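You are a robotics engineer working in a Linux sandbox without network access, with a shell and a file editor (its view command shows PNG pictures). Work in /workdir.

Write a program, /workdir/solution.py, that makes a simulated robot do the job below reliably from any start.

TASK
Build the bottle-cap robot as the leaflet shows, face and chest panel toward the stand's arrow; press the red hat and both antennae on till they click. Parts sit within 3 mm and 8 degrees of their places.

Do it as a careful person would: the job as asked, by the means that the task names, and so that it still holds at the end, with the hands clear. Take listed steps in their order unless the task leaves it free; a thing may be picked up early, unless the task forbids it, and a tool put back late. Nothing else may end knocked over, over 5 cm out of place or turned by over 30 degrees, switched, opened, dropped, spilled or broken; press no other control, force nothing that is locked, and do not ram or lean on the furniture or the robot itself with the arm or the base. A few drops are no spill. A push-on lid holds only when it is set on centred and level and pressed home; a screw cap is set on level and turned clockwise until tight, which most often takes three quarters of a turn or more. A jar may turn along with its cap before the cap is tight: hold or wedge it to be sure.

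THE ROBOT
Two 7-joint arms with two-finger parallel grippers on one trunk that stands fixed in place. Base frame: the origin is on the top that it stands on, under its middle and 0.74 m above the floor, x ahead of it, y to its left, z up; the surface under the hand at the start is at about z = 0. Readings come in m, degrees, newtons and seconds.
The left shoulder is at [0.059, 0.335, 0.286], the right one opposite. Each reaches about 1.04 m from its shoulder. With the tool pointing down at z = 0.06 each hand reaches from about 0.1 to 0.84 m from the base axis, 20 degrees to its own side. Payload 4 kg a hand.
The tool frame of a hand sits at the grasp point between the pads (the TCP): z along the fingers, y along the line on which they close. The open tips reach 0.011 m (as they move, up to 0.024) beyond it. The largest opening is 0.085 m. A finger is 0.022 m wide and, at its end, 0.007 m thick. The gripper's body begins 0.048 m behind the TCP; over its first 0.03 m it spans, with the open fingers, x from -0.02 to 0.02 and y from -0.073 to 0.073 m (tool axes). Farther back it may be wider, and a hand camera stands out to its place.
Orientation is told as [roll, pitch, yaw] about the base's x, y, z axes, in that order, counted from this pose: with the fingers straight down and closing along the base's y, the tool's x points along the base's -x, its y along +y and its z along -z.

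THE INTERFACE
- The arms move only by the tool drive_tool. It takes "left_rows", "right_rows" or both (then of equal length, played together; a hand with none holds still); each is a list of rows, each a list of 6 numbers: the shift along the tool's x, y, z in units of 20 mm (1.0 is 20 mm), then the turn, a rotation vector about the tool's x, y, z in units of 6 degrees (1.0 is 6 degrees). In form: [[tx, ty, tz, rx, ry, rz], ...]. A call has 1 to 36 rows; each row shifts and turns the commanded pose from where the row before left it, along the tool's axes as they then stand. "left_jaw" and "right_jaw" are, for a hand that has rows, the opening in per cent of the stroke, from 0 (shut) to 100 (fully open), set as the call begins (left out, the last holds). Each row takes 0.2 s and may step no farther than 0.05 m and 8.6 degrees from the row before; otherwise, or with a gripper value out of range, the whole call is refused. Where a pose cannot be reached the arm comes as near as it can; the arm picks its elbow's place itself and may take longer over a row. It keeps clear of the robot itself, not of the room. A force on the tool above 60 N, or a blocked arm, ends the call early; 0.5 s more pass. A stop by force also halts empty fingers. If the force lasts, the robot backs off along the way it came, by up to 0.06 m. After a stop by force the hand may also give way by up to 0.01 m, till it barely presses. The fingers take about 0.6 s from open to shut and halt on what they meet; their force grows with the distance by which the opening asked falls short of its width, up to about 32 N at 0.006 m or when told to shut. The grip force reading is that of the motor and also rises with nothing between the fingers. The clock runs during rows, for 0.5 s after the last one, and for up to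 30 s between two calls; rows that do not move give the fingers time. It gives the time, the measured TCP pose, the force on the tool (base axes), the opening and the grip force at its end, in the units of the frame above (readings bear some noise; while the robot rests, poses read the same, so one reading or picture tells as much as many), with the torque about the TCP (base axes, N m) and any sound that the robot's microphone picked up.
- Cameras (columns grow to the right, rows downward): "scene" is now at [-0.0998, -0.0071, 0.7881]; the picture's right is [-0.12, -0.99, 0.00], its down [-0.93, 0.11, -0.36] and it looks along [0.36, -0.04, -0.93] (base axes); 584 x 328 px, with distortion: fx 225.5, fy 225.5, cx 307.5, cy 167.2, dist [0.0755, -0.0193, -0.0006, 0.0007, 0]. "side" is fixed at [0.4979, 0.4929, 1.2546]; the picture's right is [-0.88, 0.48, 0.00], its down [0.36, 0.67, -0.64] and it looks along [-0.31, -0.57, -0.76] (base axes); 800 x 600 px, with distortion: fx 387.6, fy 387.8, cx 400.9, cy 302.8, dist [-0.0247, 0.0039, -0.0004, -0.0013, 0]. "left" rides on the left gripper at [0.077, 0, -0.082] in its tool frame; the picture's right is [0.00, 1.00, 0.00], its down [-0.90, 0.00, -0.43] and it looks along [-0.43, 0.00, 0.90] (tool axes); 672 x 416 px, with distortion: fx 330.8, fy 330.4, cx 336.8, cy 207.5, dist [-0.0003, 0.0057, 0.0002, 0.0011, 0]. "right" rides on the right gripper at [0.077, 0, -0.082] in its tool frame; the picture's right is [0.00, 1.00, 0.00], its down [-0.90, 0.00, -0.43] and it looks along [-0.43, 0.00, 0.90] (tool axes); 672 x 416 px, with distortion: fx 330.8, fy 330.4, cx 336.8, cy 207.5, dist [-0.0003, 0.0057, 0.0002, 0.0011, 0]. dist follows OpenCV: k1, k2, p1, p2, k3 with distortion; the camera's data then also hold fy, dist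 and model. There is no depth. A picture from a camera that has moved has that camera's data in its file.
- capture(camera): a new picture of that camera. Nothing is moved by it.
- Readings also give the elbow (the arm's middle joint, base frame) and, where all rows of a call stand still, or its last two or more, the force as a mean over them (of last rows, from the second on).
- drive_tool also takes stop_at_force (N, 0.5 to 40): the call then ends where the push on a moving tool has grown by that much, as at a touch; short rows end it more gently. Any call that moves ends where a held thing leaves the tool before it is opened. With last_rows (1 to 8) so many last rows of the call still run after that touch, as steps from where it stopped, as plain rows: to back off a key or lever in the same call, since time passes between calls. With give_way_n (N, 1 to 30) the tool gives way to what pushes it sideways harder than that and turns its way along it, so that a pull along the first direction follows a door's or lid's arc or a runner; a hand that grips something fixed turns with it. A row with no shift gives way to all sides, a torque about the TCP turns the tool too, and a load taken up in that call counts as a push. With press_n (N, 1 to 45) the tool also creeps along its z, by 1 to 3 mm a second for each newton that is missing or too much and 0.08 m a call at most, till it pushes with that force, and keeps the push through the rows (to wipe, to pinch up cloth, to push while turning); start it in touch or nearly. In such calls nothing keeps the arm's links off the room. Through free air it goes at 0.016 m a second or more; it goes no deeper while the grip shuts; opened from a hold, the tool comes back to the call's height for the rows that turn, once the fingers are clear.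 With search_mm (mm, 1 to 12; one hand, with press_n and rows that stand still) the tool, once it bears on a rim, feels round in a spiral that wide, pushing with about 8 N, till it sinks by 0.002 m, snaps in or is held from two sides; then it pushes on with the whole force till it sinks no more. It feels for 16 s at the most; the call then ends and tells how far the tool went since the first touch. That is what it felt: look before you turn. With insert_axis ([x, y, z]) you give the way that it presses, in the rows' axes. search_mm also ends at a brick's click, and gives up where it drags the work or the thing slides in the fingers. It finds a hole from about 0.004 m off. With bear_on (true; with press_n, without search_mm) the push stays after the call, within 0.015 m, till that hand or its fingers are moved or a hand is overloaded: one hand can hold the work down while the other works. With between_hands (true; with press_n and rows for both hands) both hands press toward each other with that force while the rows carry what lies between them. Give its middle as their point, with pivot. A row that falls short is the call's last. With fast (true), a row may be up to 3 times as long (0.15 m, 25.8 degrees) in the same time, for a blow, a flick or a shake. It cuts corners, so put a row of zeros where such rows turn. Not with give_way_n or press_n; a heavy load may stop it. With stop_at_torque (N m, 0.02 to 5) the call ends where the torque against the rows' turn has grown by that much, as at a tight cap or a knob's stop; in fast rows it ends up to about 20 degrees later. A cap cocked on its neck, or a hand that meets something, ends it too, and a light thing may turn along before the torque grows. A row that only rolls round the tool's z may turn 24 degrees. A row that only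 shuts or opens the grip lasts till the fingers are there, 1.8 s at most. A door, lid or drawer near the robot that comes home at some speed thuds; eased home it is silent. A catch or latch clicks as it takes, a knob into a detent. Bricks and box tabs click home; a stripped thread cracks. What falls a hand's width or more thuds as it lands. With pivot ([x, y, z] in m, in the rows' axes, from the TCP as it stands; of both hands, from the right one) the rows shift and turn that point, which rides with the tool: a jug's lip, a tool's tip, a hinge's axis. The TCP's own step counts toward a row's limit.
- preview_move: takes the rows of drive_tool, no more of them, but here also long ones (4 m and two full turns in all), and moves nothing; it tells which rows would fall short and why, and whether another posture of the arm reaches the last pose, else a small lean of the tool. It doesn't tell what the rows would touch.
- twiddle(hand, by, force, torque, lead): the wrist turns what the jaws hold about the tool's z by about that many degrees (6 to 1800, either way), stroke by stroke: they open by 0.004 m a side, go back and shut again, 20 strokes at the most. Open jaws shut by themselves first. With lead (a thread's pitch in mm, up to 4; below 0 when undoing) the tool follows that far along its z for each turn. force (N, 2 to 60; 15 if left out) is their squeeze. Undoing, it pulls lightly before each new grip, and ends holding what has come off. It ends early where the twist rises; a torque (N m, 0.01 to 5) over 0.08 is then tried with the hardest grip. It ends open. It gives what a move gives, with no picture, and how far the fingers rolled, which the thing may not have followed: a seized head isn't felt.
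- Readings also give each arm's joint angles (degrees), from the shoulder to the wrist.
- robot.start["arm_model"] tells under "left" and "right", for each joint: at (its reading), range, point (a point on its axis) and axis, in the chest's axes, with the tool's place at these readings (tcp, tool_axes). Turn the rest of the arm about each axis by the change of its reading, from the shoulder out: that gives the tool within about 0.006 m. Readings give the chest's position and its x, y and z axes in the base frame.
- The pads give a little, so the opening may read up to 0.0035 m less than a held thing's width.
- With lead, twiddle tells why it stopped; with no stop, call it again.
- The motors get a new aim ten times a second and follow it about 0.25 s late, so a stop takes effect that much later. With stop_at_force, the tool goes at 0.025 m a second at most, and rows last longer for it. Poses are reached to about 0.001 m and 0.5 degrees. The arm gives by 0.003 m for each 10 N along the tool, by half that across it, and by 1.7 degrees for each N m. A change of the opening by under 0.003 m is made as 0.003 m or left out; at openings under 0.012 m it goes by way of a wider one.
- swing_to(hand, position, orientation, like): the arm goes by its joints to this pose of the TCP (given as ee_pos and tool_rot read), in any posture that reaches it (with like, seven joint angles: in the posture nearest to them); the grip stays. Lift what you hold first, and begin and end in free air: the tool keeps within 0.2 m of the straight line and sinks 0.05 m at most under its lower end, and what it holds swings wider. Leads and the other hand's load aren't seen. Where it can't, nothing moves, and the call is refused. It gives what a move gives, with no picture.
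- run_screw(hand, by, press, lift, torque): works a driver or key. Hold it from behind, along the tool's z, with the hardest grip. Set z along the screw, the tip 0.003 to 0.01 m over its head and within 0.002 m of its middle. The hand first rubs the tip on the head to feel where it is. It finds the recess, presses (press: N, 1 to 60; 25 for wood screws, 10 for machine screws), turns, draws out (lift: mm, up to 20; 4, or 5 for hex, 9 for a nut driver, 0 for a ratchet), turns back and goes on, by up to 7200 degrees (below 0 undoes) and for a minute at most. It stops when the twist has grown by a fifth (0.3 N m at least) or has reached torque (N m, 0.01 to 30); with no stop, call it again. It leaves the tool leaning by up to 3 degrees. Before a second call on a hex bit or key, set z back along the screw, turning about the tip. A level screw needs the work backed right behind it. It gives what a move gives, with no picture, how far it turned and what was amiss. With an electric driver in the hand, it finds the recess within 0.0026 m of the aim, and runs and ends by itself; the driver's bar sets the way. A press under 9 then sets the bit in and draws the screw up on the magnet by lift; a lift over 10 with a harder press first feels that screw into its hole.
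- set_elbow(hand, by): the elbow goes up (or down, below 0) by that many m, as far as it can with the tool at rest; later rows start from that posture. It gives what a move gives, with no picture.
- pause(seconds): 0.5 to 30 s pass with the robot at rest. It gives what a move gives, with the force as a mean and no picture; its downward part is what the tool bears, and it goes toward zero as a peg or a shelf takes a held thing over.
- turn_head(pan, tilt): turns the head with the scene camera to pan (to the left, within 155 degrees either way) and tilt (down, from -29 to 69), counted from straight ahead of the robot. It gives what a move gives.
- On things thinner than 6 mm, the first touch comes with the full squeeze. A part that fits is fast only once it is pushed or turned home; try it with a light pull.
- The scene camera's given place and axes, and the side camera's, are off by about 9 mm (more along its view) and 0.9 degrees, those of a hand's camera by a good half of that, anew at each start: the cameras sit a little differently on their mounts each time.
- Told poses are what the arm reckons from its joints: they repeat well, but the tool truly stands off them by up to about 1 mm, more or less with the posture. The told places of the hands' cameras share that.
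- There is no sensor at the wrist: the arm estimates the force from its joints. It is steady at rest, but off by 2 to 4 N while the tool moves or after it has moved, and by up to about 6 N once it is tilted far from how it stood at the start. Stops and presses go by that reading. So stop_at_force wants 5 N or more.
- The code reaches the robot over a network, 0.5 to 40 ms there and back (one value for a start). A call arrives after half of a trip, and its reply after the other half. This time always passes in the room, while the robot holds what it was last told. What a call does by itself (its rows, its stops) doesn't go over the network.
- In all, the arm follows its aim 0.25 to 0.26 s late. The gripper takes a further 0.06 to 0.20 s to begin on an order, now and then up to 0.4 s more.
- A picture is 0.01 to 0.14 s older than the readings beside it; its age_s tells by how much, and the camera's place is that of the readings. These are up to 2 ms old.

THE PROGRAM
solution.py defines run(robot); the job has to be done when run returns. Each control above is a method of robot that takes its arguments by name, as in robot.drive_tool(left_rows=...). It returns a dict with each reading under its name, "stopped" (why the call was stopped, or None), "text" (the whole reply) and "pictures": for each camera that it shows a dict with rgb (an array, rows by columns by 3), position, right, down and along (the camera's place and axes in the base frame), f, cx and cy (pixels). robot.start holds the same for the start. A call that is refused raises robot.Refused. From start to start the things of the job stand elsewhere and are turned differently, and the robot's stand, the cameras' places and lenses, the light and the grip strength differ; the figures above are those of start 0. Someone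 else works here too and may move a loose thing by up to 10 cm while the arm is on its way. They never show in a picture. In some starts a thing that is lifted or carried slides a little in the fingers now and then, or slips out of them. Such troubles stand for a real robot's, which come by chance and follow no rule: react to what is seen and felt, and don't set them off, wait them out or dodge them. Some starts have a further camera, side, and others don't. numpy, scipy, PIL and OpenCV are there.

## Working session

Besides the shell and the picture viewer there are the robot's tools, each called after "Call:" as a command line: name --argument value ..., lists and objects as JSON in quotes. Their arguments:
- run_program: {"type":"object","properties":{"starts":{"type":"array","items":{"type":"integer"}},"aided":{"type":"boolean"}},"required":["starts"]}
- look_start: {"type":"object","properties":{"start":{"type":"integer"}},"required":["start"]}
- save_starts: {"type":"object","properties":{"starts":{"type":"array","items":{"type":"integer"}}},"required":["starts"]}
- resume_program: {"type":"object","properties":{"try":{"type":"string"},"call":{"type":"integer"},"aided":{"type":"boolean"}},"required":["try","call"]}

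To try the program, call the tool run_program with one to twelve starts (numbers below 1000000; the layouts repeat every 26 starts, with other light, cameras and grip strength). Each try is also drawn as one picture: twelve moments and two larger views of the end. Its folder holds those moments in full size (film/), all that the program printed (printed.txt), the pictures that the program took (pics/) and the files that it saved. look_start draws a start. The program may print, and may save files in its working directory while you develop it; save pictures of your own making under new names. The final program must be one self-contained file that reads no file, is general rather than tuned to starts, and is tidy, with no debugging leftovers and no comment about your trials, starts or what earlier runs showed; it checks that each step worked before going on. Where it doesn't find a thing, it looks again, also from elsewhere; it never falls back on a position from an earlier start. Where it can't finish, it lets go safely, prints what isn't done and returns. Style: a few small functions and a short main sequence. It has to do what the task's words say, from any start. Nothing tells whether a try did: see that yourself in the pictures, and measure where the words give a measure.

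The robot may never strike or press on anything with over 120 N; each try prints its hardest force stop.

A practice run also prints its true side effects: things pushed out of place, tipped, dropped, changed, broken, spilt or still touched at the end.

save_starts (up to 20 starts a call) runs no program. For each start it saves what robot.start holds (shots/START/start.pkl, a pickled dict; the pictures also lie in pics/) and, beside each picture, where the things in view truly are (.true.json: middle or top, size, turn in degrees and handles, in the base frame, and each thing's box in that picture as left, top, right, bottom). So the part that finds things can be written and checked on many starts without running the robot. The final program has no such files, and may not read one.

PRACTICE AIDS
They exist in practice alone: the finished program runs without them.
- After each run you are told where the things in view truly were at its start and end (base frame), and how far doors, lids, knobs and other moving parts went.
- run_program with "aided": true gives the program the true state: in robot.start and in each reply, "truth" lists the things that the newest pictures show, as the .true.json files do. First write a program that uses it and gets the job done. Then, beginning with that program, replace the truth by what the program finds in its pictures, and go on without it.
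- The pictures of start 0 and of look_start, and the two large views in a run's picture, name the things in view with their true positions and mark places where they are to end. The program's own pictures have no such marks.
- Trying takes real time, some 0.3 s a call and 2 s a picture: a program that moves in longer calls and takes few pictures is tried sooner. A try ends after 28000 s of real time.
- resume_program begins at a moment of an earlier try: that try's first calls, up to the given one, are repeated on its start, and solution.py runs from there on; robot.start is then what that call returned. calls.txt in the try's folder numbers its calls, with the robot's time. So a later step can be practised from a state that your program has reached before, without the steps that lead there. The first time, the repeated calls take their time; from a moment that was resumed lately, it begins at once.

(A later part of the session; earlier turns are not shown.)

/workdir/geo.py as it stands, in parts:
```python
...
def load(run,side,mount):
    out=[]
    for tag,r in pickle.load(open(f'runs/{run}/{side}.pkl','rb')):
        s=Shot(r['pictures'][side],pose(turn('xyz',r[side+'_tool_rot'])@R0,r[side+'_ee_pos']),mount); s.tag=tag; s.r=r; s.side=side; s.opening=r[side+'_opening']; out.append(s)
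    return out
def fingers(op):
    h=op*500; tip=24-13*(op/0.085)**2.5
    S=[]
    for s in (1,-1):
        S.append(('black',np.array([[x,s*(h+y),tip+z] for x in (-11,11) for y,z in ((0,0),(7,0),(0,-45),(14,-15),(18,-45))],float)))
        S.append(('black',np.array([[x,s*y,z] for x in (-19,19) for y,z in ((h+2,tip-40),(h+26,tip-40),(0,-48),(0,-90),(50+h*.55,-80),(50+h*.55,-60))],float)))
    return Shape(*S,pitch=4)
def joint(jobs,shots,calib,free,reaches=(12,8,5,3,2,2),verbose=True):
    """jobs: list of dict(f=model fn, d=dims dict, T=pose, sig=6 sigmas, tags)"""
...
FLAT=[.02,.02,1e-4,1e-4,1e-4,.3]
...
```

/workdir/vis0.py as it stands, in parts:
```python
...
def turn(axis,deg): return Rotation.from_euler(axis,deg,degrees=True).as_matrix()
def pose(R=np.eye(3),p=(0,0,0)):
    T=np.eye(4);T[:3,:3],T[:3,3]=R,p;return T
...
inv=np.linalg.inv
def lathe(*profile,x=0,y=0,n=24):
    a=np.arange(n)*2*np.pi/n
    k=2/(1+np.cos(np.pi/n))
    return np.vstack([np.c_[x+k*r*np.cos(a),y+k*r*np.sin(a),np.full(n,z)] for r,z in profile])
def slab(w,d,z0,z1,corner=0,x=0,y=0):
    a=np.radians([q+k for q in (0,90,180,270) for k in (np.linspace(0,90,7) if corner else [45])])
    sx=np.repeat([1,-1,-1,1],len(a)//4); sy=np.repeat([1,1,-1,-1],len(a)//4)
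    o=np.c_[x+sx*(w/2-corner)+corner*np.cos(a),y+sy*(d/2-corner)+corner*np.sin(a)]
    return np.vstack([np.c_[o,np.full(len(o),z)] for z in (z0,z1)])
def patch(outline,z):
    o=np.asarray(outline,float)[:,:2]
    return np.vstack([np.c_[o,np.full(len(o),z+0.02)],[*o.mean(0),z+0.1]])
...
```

View /workdir/v/a.png

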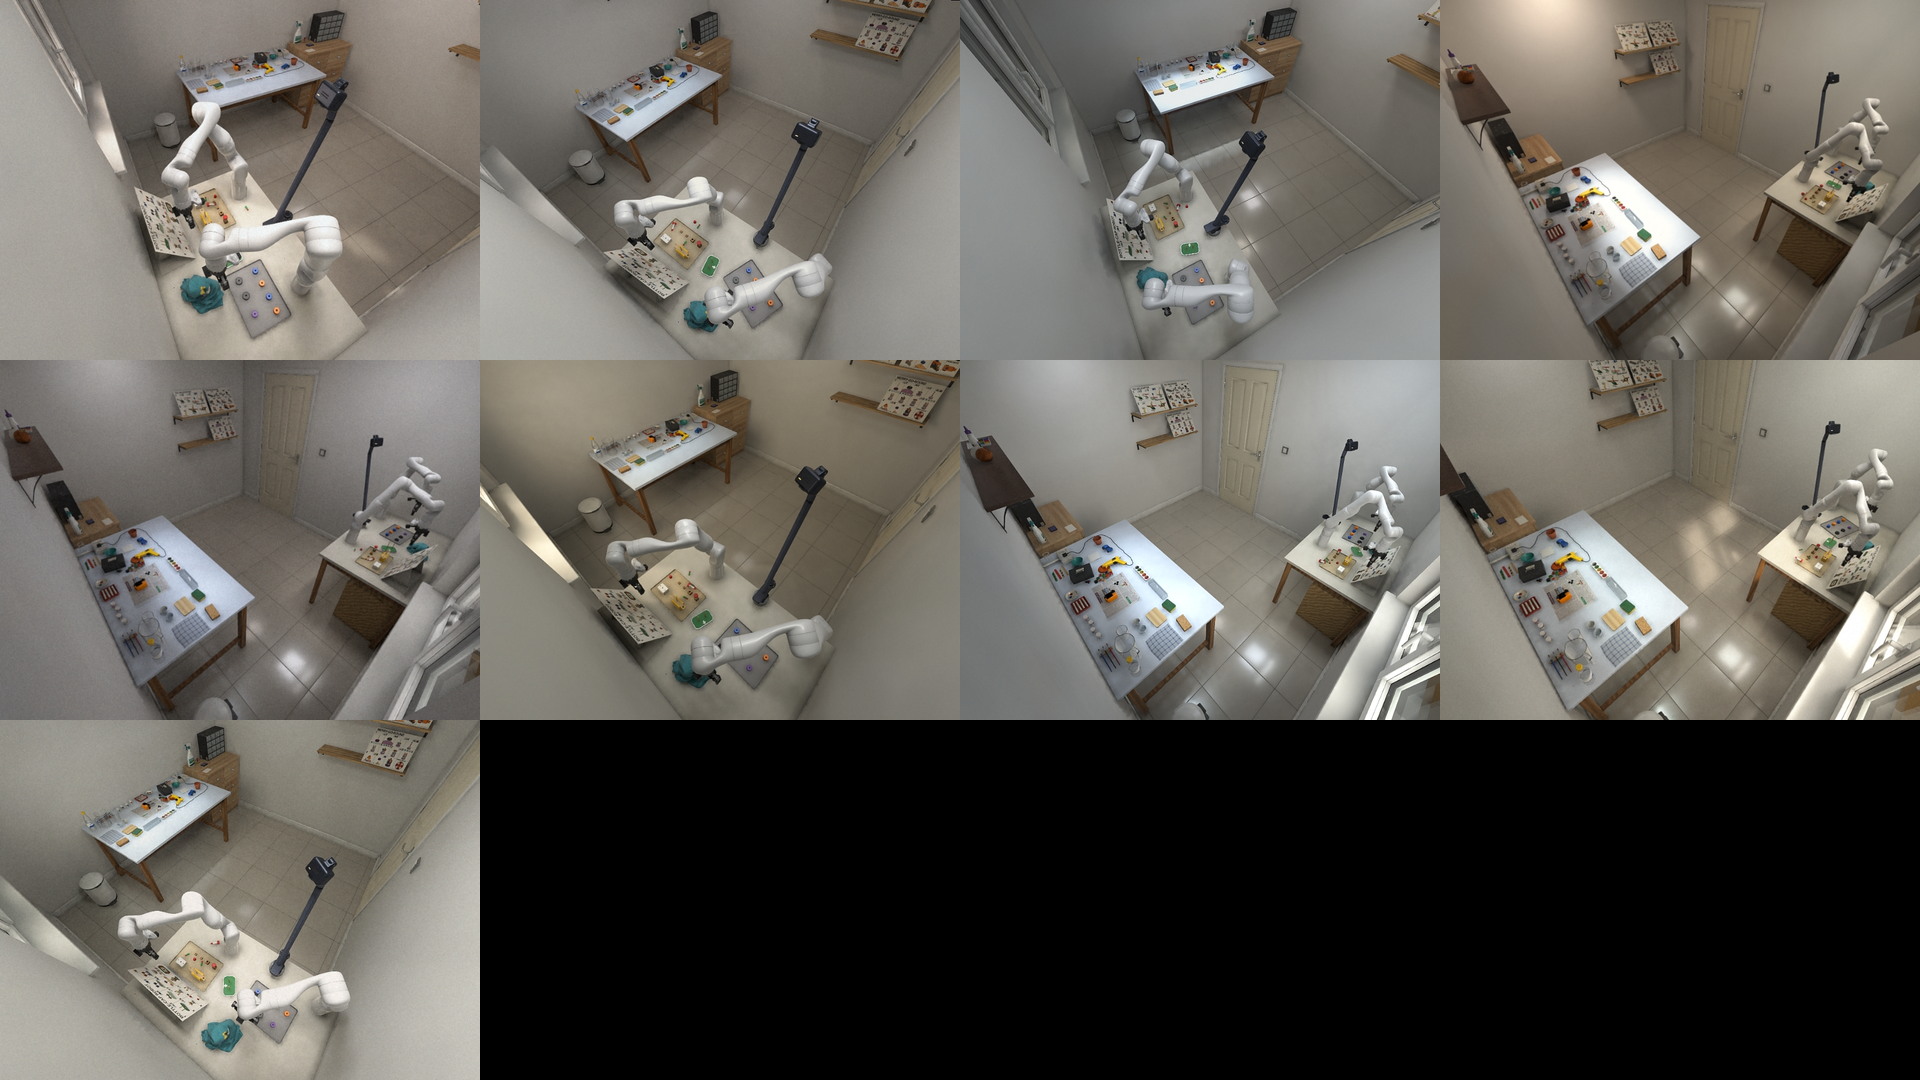

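```bash
cd /workdir && python3 -c "
import pickle,numpy as np
from vis0 import *
R0=np.diag([-1.,1,-1])
def fk(q,sg):
    q=np.array(q)*[sg,1,-sg,1,-sg,1,-sg]
    T=pose(p=(0.06,-0.33*sg,0.2857))
    for a,ax,l in zip(q,'zyzyzyz',(0,.4208,0,.3143,0,.3095,0)): T=T@pose(turn(ax,a))@pose(p=(0,0,l))
    return T@pose(turn('z',180))
for h,sg in (('left',-1),('right',1)):
  for t,s in pickle.load(open(f'runs/007_start0/{h}.pkl','rb'))[:18]:
        p=s['pictures'][h]; T=pose(turn('xyz',s[h+'_tool_rot'])@R0,s[h+'_ee_pos']); C=pose(np.array([p['right'],p['down'],p['along']]).T,p['position'])
        N=inv(T)@C; F=inv(T)@fk(s[h+'_joint angles'],sg); print(h,t,(N[:3,3]*1000).round(1),N[:3,2].round(4),N[:3,0].round(4),'fk',(F[:3,3]*1000).round(1),Rotation.from_matrix(F[:3,:3]).as_rotvec(degrees=True).round(1),s[h+'_joint angles'])
"
```

```text
left stand [ 77.5  -0.3 -82.3] [-0.4314  0.0003  0.9021] [ 0.0002  1.     -0.0003] fk [1.  0.6 0.5] [ 0. -0.  0.] [57.8, 28.6, 1.0, 96.4, 8.5, 68.3, -151.2]
left stand [ 76.8  -0.2 -82.4] [-0.4304 -0.0005  0.9026] [-0.0001  1.      0.0005] fk [ 1.3  0.8 -0.6] [ 0.  -0.  -0.1] [28.4, 14.2, 0.3, 130.9, -35.6, 30.5, -88.1]
left stand [ 76.4   0.1 -82. ] [-0.4304  0.0005  0.9026] [ 0.0003  1.     -0.0005] fk [ 0.7 -1.   0. ] [ 0. -0. -0.] [47.0, 21.1, -0.3, 107.0, 0.8, 51.6, -48.1]
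left stand [ 76.4  -0.1 -82.5] [-0.4303  0.0009  0.9028] [ 0.0002  1.     -0.0009] fk [ 0.4 -1.8 -0.4] [-0.   0.1  0. ] [48.0, 36.4, -0.5, 84.3, -0.6, 73.6, -3.2]
left stand [ 76.7   0.6 -82.3] [-0.43   -0.0008  0.9028] [0.0001 1.     0.0009] fk [-0.7 -1.3  0.3] [ 0.1 -0.1  0.1] [53.3, 25.4, -2.2, 100.8, 4.2, 57.9, 32.4]
left stand [ 77.   -0.1 -82.5] [-0.4304  0.0006  0.9026] [0.0013 1.     0.0002] fk [-2.1 -1.   0.3] [ 0.  -0.  -0.1] [49.5, 19.2, -4.4, 110.2, 1.4, 50.6, 95.3]
left caps [ 76.9   0.3 -82.6] [-0.4291  0.0002  0.9033] [0.001  0.9999 0.0002] fk [-0.9 -1.2  0. ] [ 0.  0. -0.] [26.5, 18.5, 0.2, 129.6, -1.1, 31.6, 34.8]
left caps [ 76.8  -0.2 -82.4] [-0.4305  0.0009  0.9026] [ 0.0005  1.     -0.0008] fk [-0.2 -1.1 -0.1] [ 0.  -0.1  0.1] [18.6, 20.4, 1.9, 136.7, -1.4, 22.5, -15.4]
left caps [ 76.3   0.  -82.1] [-0.4307  0.0012  0.9025] [ 0.      0.9999 -0.0014] fk [ 0.2 -1.5 -0.4] [ 0.  -0.  -0.1] [-3.7, 39.8, 1.3, 107.8, -9.4, 61.4, -8.6]
left legs [ 76.3  -0.2 -82.2] [-0.4295  0.0014  0.903 ] [ 0.0012  1.     -0.001 ] fk [ 0.8 -1.1  0.2] [0.  0.1 0. ] [23.3, 27.4, -1.0, 129.5, -11.1, 41.4, -14.6]
left legs [ 76.4   0.3 -82.6] [-0.429   0.0003  0.9034] [0.0008 1.0001 0.    ] fk [ 0.2 -1.   0.1] [0.  0.1 0.1] [48.7, 27.7, -1.1, 128.6, 10.6, 42.4, 11.3]
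left gripper [ 76.2  -0.3 -82.3] [-0.4306 -0.0004  0.9024] [-0.0001  1.      0.0004] fk [ 1.   1.4 -0.1] [0.1 0.1 0.1] [27.9, -3.7, -3.8, 87.4, -29.8, 78.2, -120.0]
left gripper [ 76.2  -0.3 -82.3] [-0.4306 -0.0004  0.9024] [0.     1.     0.0004] fk [ 1.   1.4 -0.1] [ 0.1  0.1 -0. ] [27.9, -3.7, -3.8, 87.4, -29.8, 78.2, -120.1]
left gripper [ 76.2  -0.4 -82.3] [-0.4306 -0.0004  0.9024] [-0.0001  1.      0.0004] fk [ 1.   1.4 -0.1] [ 0.1  0.1 -0. ] [27.9, -3.7, -3.8, 87.4, -29.8, 78.2, -120.1]
left gripper [ 76.2  -0.4 -82.3] [-0.4306 -0.0004  0.9025] [-0.0001  1.      0.0004] fk [ 1.   1.4 -0.1] [ 0.1  0.1 -0. ] [27.9, -3.7, -3.8, 87.4, -29.8, 78.2, -120.1]
left gripper [ 76.2  -0.3 -82.3] [-0.4306 -0.0004  0.9024] [-0.0001  1.      0.0004] fk [ 1.   1.4 -0.1] [ 0.1  0.1 -0. ] [27.9, -3.7, -3.8, 87.4, -29.8, 78.2, -120.1]
left gripper [ 76.2  -0.4 -82.3] [-0.4306 -0.0004  0.9025] [-0.0001  1.      0.0004] fk [ 1.   1.4 -0.1] [ 0.1  0.1 -0. ] [27.9, -3.7, -3.8, 87.4, -29.8, 78.2, -120.1]
left gripper [ 76.2  -0.4 -82.3] [-0.4306 -0.0004  0.9024] [-0.0001  1.      0.0004] fk [ 1.   1.4 -0.1] [ 0.1  0.1 -0. ] [27.9, -3.7, -3.8, 87.4, -29.8, 78.2, -120.1]
right stand [ 76.9   0.4 -82.2] [-0.4298  0.0005  0.9029] [0.0014 1.     0.    ] fk [ 0.8 -0.8  0.2] [-0.1  0.  -0. ] [61.4, 35.9, 0.0, 82.9, 7.4, 74.9, -154.1]
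right stand [ 76.8   0.4 -82.1] [-0.4301  0.0009  0.9029] [ 0.001   1.     -0.0005] fk [ 0.7 -0.6 -0.5] [-0.  -0.1 -0. ] [39.5, 18.4, -0.2, 124.1, -32.5, 28.7, -102.2]
right stand [ 76.7   0.1 -81.9] [-0.4304  0.0008  0.9026] [ 0.0012  1.     -0.0002] fk [1.1 0.6 0.1] [0. 0. 0.] [53.2, 27.6, -0.3, 96.1, 0.6, 56.1, -53.9]
right stand [ 76.7  -0.2 -82.1] [-0.4306  0.0014  0.9026] [ 0.0006  1.     -0.0013] fk [ 1.1  1.5 -0.1] [0.  0.1 0. ] [52.2, 43.7, -2.1, 70.1, -0.7, 80.5, -8.8]
right stand [ 76.7  -0.1 -82.1] [-0.4302  0.0003  0.9027] [0.0012 1.     0.0003] fk [-0.4  0.9  0.8] [ 0.1  0.  -0. ] [58.2, 32.3, -2.3, 88.6, 3.6, 63.1, 27.8]
right stand [ 77.   -0.1 -82.2] [-0.43   -0.0001  0.9028] [0.0004 1.     0.0004] fk [-1.3  0.4  0.5] [-0.  0. -0.] [57.2, 26.1, -2.4, 98.9, 1.0, 55.0, 89.9]
right body [ 77.    0.2 -82.4] [-0.4313 -0.0003  0.9022] [0.0008 1.     0.0007] fk [-1.6  0.3 -0. ] [ 0.  -0.1 -0. ] [46.8, 5.3, 0.0, 126.8, 18.4, 51.2, 71.3]
right body [ 76.8  -0.3 -82.1] [-0.4303  0.0018  0.9027] [ 0.0018  1.     -0.0012] fk [-1.3  0.5 -0.1] [-0.1  0.1 -0. ] [24.7, 6.2, 1.9, 121.0, -1.0, 52.5, 67.8]
right body [ 76.9   0.  -82. ] [-0.4296  0.0008  0.9029] [ 0.0001  1.     -0.0008] fk [0.6 0.5 0.3] [0. 0. 0.] [25.7, -5.3, -1.7, 134.8, 11.4, 37.4, -35.7]
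right body [ 76.6   0.1 -81.8] [-0.4295  0.0001  0.9031] [-0.      1.     -0.0002] fk [-0.   1.1  0.3] [ 0. -0.  0.] [13.8, 17.5, -0.6, 108.1, -2.3, 63.6, -13.0]
right body [ 76.8   0.1 -81.8] [-0.429   0.0012  0.9033] [ 0.0011  1.     -0.0009] fk [ 1.6  0.5 -0.1] [ 0.   0.1 -0. ] [8.7, 7.8, 1.3, 119.9, -5.5, 54.2, -63.9]
right body [ 76.8   0.3 -82.1] [-0.4303 -0.0001  0.9027] [0.0003 1.     0.0003] fk [ 1.3  0.5 -0.1] [-0.  -0.1  0.1] [-15.2, -3.6, 1.4, 139.6, -28.3, 42.8, -82.7]
right head [ 77.1   0.2 -82.1] [-0.4306  0.0007  0.9025] [ 0.0016  1.     -0.    ] fk [ 1.1  0.9 -0.4] [-0. -0. -0.] [-40.2, 16.5, 1.6, 135.6, -33.9, 36.8, -49.3]
right head [ 76.6   0.2 -82. ] [-0.4289  0.0007  0.9033] [ 0.0008  1.     -0.0005] fk [0.7 1.2 0.2] [-0.1  0.  -0.1] [-14.6, 18.4, 2.0, 132.8, -9.9, 30.5, -64.9]
right head [ 76.8  -0.2 -82.5] [-0.4307  0.0015  0.9025] [ 0.0011  1.     -0.0011] fk [-0.6  1.4  0.1] [-0.  -0.1  0.1] [-14.8, 14.7, -2.2, 140.0, -1.9, 20.3, 14.3]
right parts [ 76.7  -0.1 -82.5] [-0.4306  0.0007  0.9026] [ 0.0014  1.     -0.0002] fk [10.3  6.8  4.4] [ 0.1 -0.1  0. ] [-62.5, 23.1, -63.5, 144.9, 42.3, 31.0, -36.7]
right parts [ 76.7   0.3 -82. ] [-0.4305  0.0009  0.9026] [ 0.0001  1.     -0.001 ] fk [-0.   1.4 -0. ] [-0.  -0.1  0. ] [-24.1, 26.7, 0.5, 131.0, -10.6, 41.0, -11.0]
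right parts [ 76.4  -0.  -81.9] [-0.429   0.0017  0.9033] [ 0.0009  1.     -0.0013] fk [ 0.3  1.1 -0.2] [-0.   0.1  0.1] [-45.3, 32.8, 0.8, 131.0, -17.0, 44.9, -8.6]
```

```bash
cd /workdir && cat > g6.py <<'EOF'
from geo import *
import sys
N=pose(np.array([[0,1,0],[-.9027,0,-.4302],[-.4302,0,.9027]]).T,(.0768,0,-.0822)); U,_,V=np.linalg.svd(N[:3,:3]); N[:3,:3]=U@V
def stand(gw,gd,gc,h,sp,r,top,a0,a1,a2,aw,bw):
    return [('any',slab(124,80,0,h-.6,gc+2)),('green',slab(gw,gd,h-.1,h,gc)),*[('wood',lathe((r,h),(r,top-3),(r*.6,top-.4),x=x,n=12)) for x in (-sp,sp)],
      ('white',patch([(-bw,-a0),(bw,-a0),(bw,-a1),(-bw,-a1)],h)),('white',patch([(-aw,-a1),(aw,-a1),(0,-a2)],h))]
for mode in ('told','tool'):
  for side in ('left','right'):
    m=[np.eye(4)]; S=load('007_start0',side,m)
    for s in S:
        s.blinds=[(fingers(s.opening),s.tool,0.004)]
        if mode=='tool': s.told=s.tool@N
    j=dict(f=stand,d=dict(gw=119.2,gd=75,gc=19.5,h=16.2,sp=22.1,r=3,top=102,a0=12,a1=22.1,a2=35.5,aw=11.4,bw=4.1),T=pose(p=(0.308,0.037,0)),sig=FLAT,tags=['stand'])
    print('==',mode,side); joint([j],S,True,False,(16,12,10,8,6,5,5,4,3,3,2,2,2,2))
EOF
python3 g6.py
```

```text
== told left
stand [ 0.3073  0.0365 -0.    ] [-0.   0.   0.5] {'gw': 119.2, 'gd': 75.0, 'gc': 19.5, 'h': 16.2, 'sp': 22.1, 'r': 3.0, 'top': 102.0, 'a0': 12.0, 'a1': 22.1, 'a2': 35.5, 'aw': 11.4, 'bw': 4.1} [0.28 0.3  0.24 0.29 0.26 0.22]
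left stand [ 0.16  0.21 -0.4 ] [-0.03  0.02 -0.01] shift at target [ 0.26 -0.27  0.45]
left stand [-0.28 -0.14  0.54] [0.18 0.   0.01] shift at target [-0.29  0.21 -0.97]
left stand [-0.17  0.01 -0.42] [-0.02 -0.04 -0.04] shift at target [0.1  0.31 0.42]
left stand [ 0.1  -0.17  0.1 ] [ 0.02 -0.08 -0.  ] shift at target [ 0.24  0.06 -0.23]
left stand [-0.09  0.11  0.04] [-0.08 -0.01  0.04] shift at target [0.15 0.39 0.18]
left stand [ 0.29 -0.03  0.14] [-0.07  0.11  0.01] shift at target [-0.12  0.74 -0.03]
mount [-1.412   0.4724 -7.2473] [ 0.0783 -0.1993 -0.7488]
== told right
stand [0.3073 0.0372 0.    ] [0.  0.  0.1] {'gw': 119.2, 'gd': 75.0, 'gc': 19.5, 'h': 16.2, 'sp': 22.1, 'r': 3.0, 'top': 102.0, 'a0': 12.0, 'a1': 22.1, 'a2': 35.5, 'aw': 11.4, 'bw': 4.1} [0.24 0.36 0.22 0.22 0.25 0.23]
right stand [-0.01  0.07 -0.07] [-0.06 -0.04  0.02] shift at target [0.16 0.29 0.12]
right stand [ 0.19 -0.16  0.29] [ 0.16 -0.03 -0.01] shift at target [-0.08 -0.34 -0.74]
right stand [ 0.04  0.12 -0.3 ] [-0.01  0.03 -0.02] shift at target [-0.02 -0.16  0.34]
right stand [-0.05 -0.1  -0.32] [ 0.01  0.05 -0.04] shift at target [0.32 0.1  0.16]
right stand [-0.02  0.03  0.26] [-0.02  0.03 -0.  ] shift at target [ 0.09 -0.21 -0.18]
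right stand [-0.15  0.04  0.14] [-0.07 -0.04  0.04] shift at target [ 0.14 -0.46  0.02]
mount [0.4155 4.8066 5.9131] [-0.1978 -0.6688 -0.289 ]
== tool left
stand [ 0.3076  0.0364 -0.    ] [-0.   0.   0.4] {'gw': 119.2, 'gd': 75.0, 'gc': 19.5, 'h': 16.2, 'sp': 22.1, 'r': 3.0, 'top': 102.0, 'a0': 12.0, 'a1': 22.1, 'a2': 35.5, 'aw': 11.4, 'bw': 4.1} [0.29 0.3  0.23 0.29 0.26 0.23]
left stand [ 0.2   0.03 -0.55] [-0.01  0.04 -0.01] shift at target [0.34 0.03 0.55]
left stand [-0.28 -0.08  0.56] [ 0.17 -0.01  0.  ] shift at target [-0.34  0.13 -0.91]
left stand [-0.04  0.01 -0.22] [-0.01 -0.01 -0.03] shift at target [0.03 0.09 0.23]
left stand [-0.03 -0.06  0.03] [-0.   -0.08  0.02] shift at target [ 0.25  0.21 -0.06]
left stand [0.03 0.06 0.08] [-0.07 -0.02  0.03] shift at target [0.05 0.32 0.09]
left stand [0.12 0.03 0.1 ] [-0.08  0.09 -0.01] shift at target [0.06 0.58 0.05]
mount [-1.3835  0.4941 -7.3707] [ 0.0609 -0.2027 -0.7411]
== tool right
stand [0.3075 0.0373 0.    ] [0. 0. 0.] {'gw': 119.2, 'gd': 75.0, 'gc': 19.5, 'h': 16.2, 'sp': 22.1, 'r': 3.0, 'top': 102.0, 'a0': 12.0, 'a1': 22.1, 'a2': 35.5, 'aw': 11.4, 'bw': 4.1} [0.24 0.36 0.22 0.23 0.25 0.23]
right stand [ 0.01  0.04 -0.13] [-0.05 -0.03  0.02] shift at target [0.1  0.2  0.17]
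right stand [ 0.24 -0.12  0.33] [ 0.15 -0.03 -0.01] shift at target [-0.13 -0.26 -0.73]
right stand [ 0.01  0.03 -0.18] [-0.    0.03 -0.02] shift at target [ 0.05 -0.15  0.17]
right stand [-0.08 -0.08 -0.39] [-0.    0.06 -0.02] shift at target [0.34 0.1  0.24]
right stand [0.04 0.06 0.27] [-0.02  0.02 -0.02] shift at target [ 0.12 -0.26 -0.16]
right stand [-0.21  0.08  0.1 ] [-0.08 -0.07  0.05] shift at target [ 0.11 -0.6   0.08]
mount [0.7011 4.7434 5.9632] [-0.1977 -0.6834 -0.2432]
```

```bash
cd /workdir && python3 -c "
import pickle,cv2,numpy as np
L=pickle.load(open('runs/008_start0/left.pkl','rb'));R=pickle.load(open('runs/007_start0/right.pkl','rb'))
def cut(r,h,x,y,w=130):
    i=r[1]['pictures'][h]['rgb'][::-1,::-1,::-1]; return cv2.resize(i[y-w:y+w,x-w:x+w],(600,600),interpolation=cv2.INTER_CUBIC)
ims=[cut(R[1],'right',335,205,110),cut(R[3],'right',330,210,110),cut(L[2],'left',336,250,160),cut(L[6],'left',336,250,160),cut(L[10],'left',336,170,130),cut(L[11],'left',336,230,100)]
cv2.imwrite('v/a.png',np.vstack([np.hstack(ims[k:k+3]) for k in range(0,6,3)]))
"
```

```text
(no output)
```

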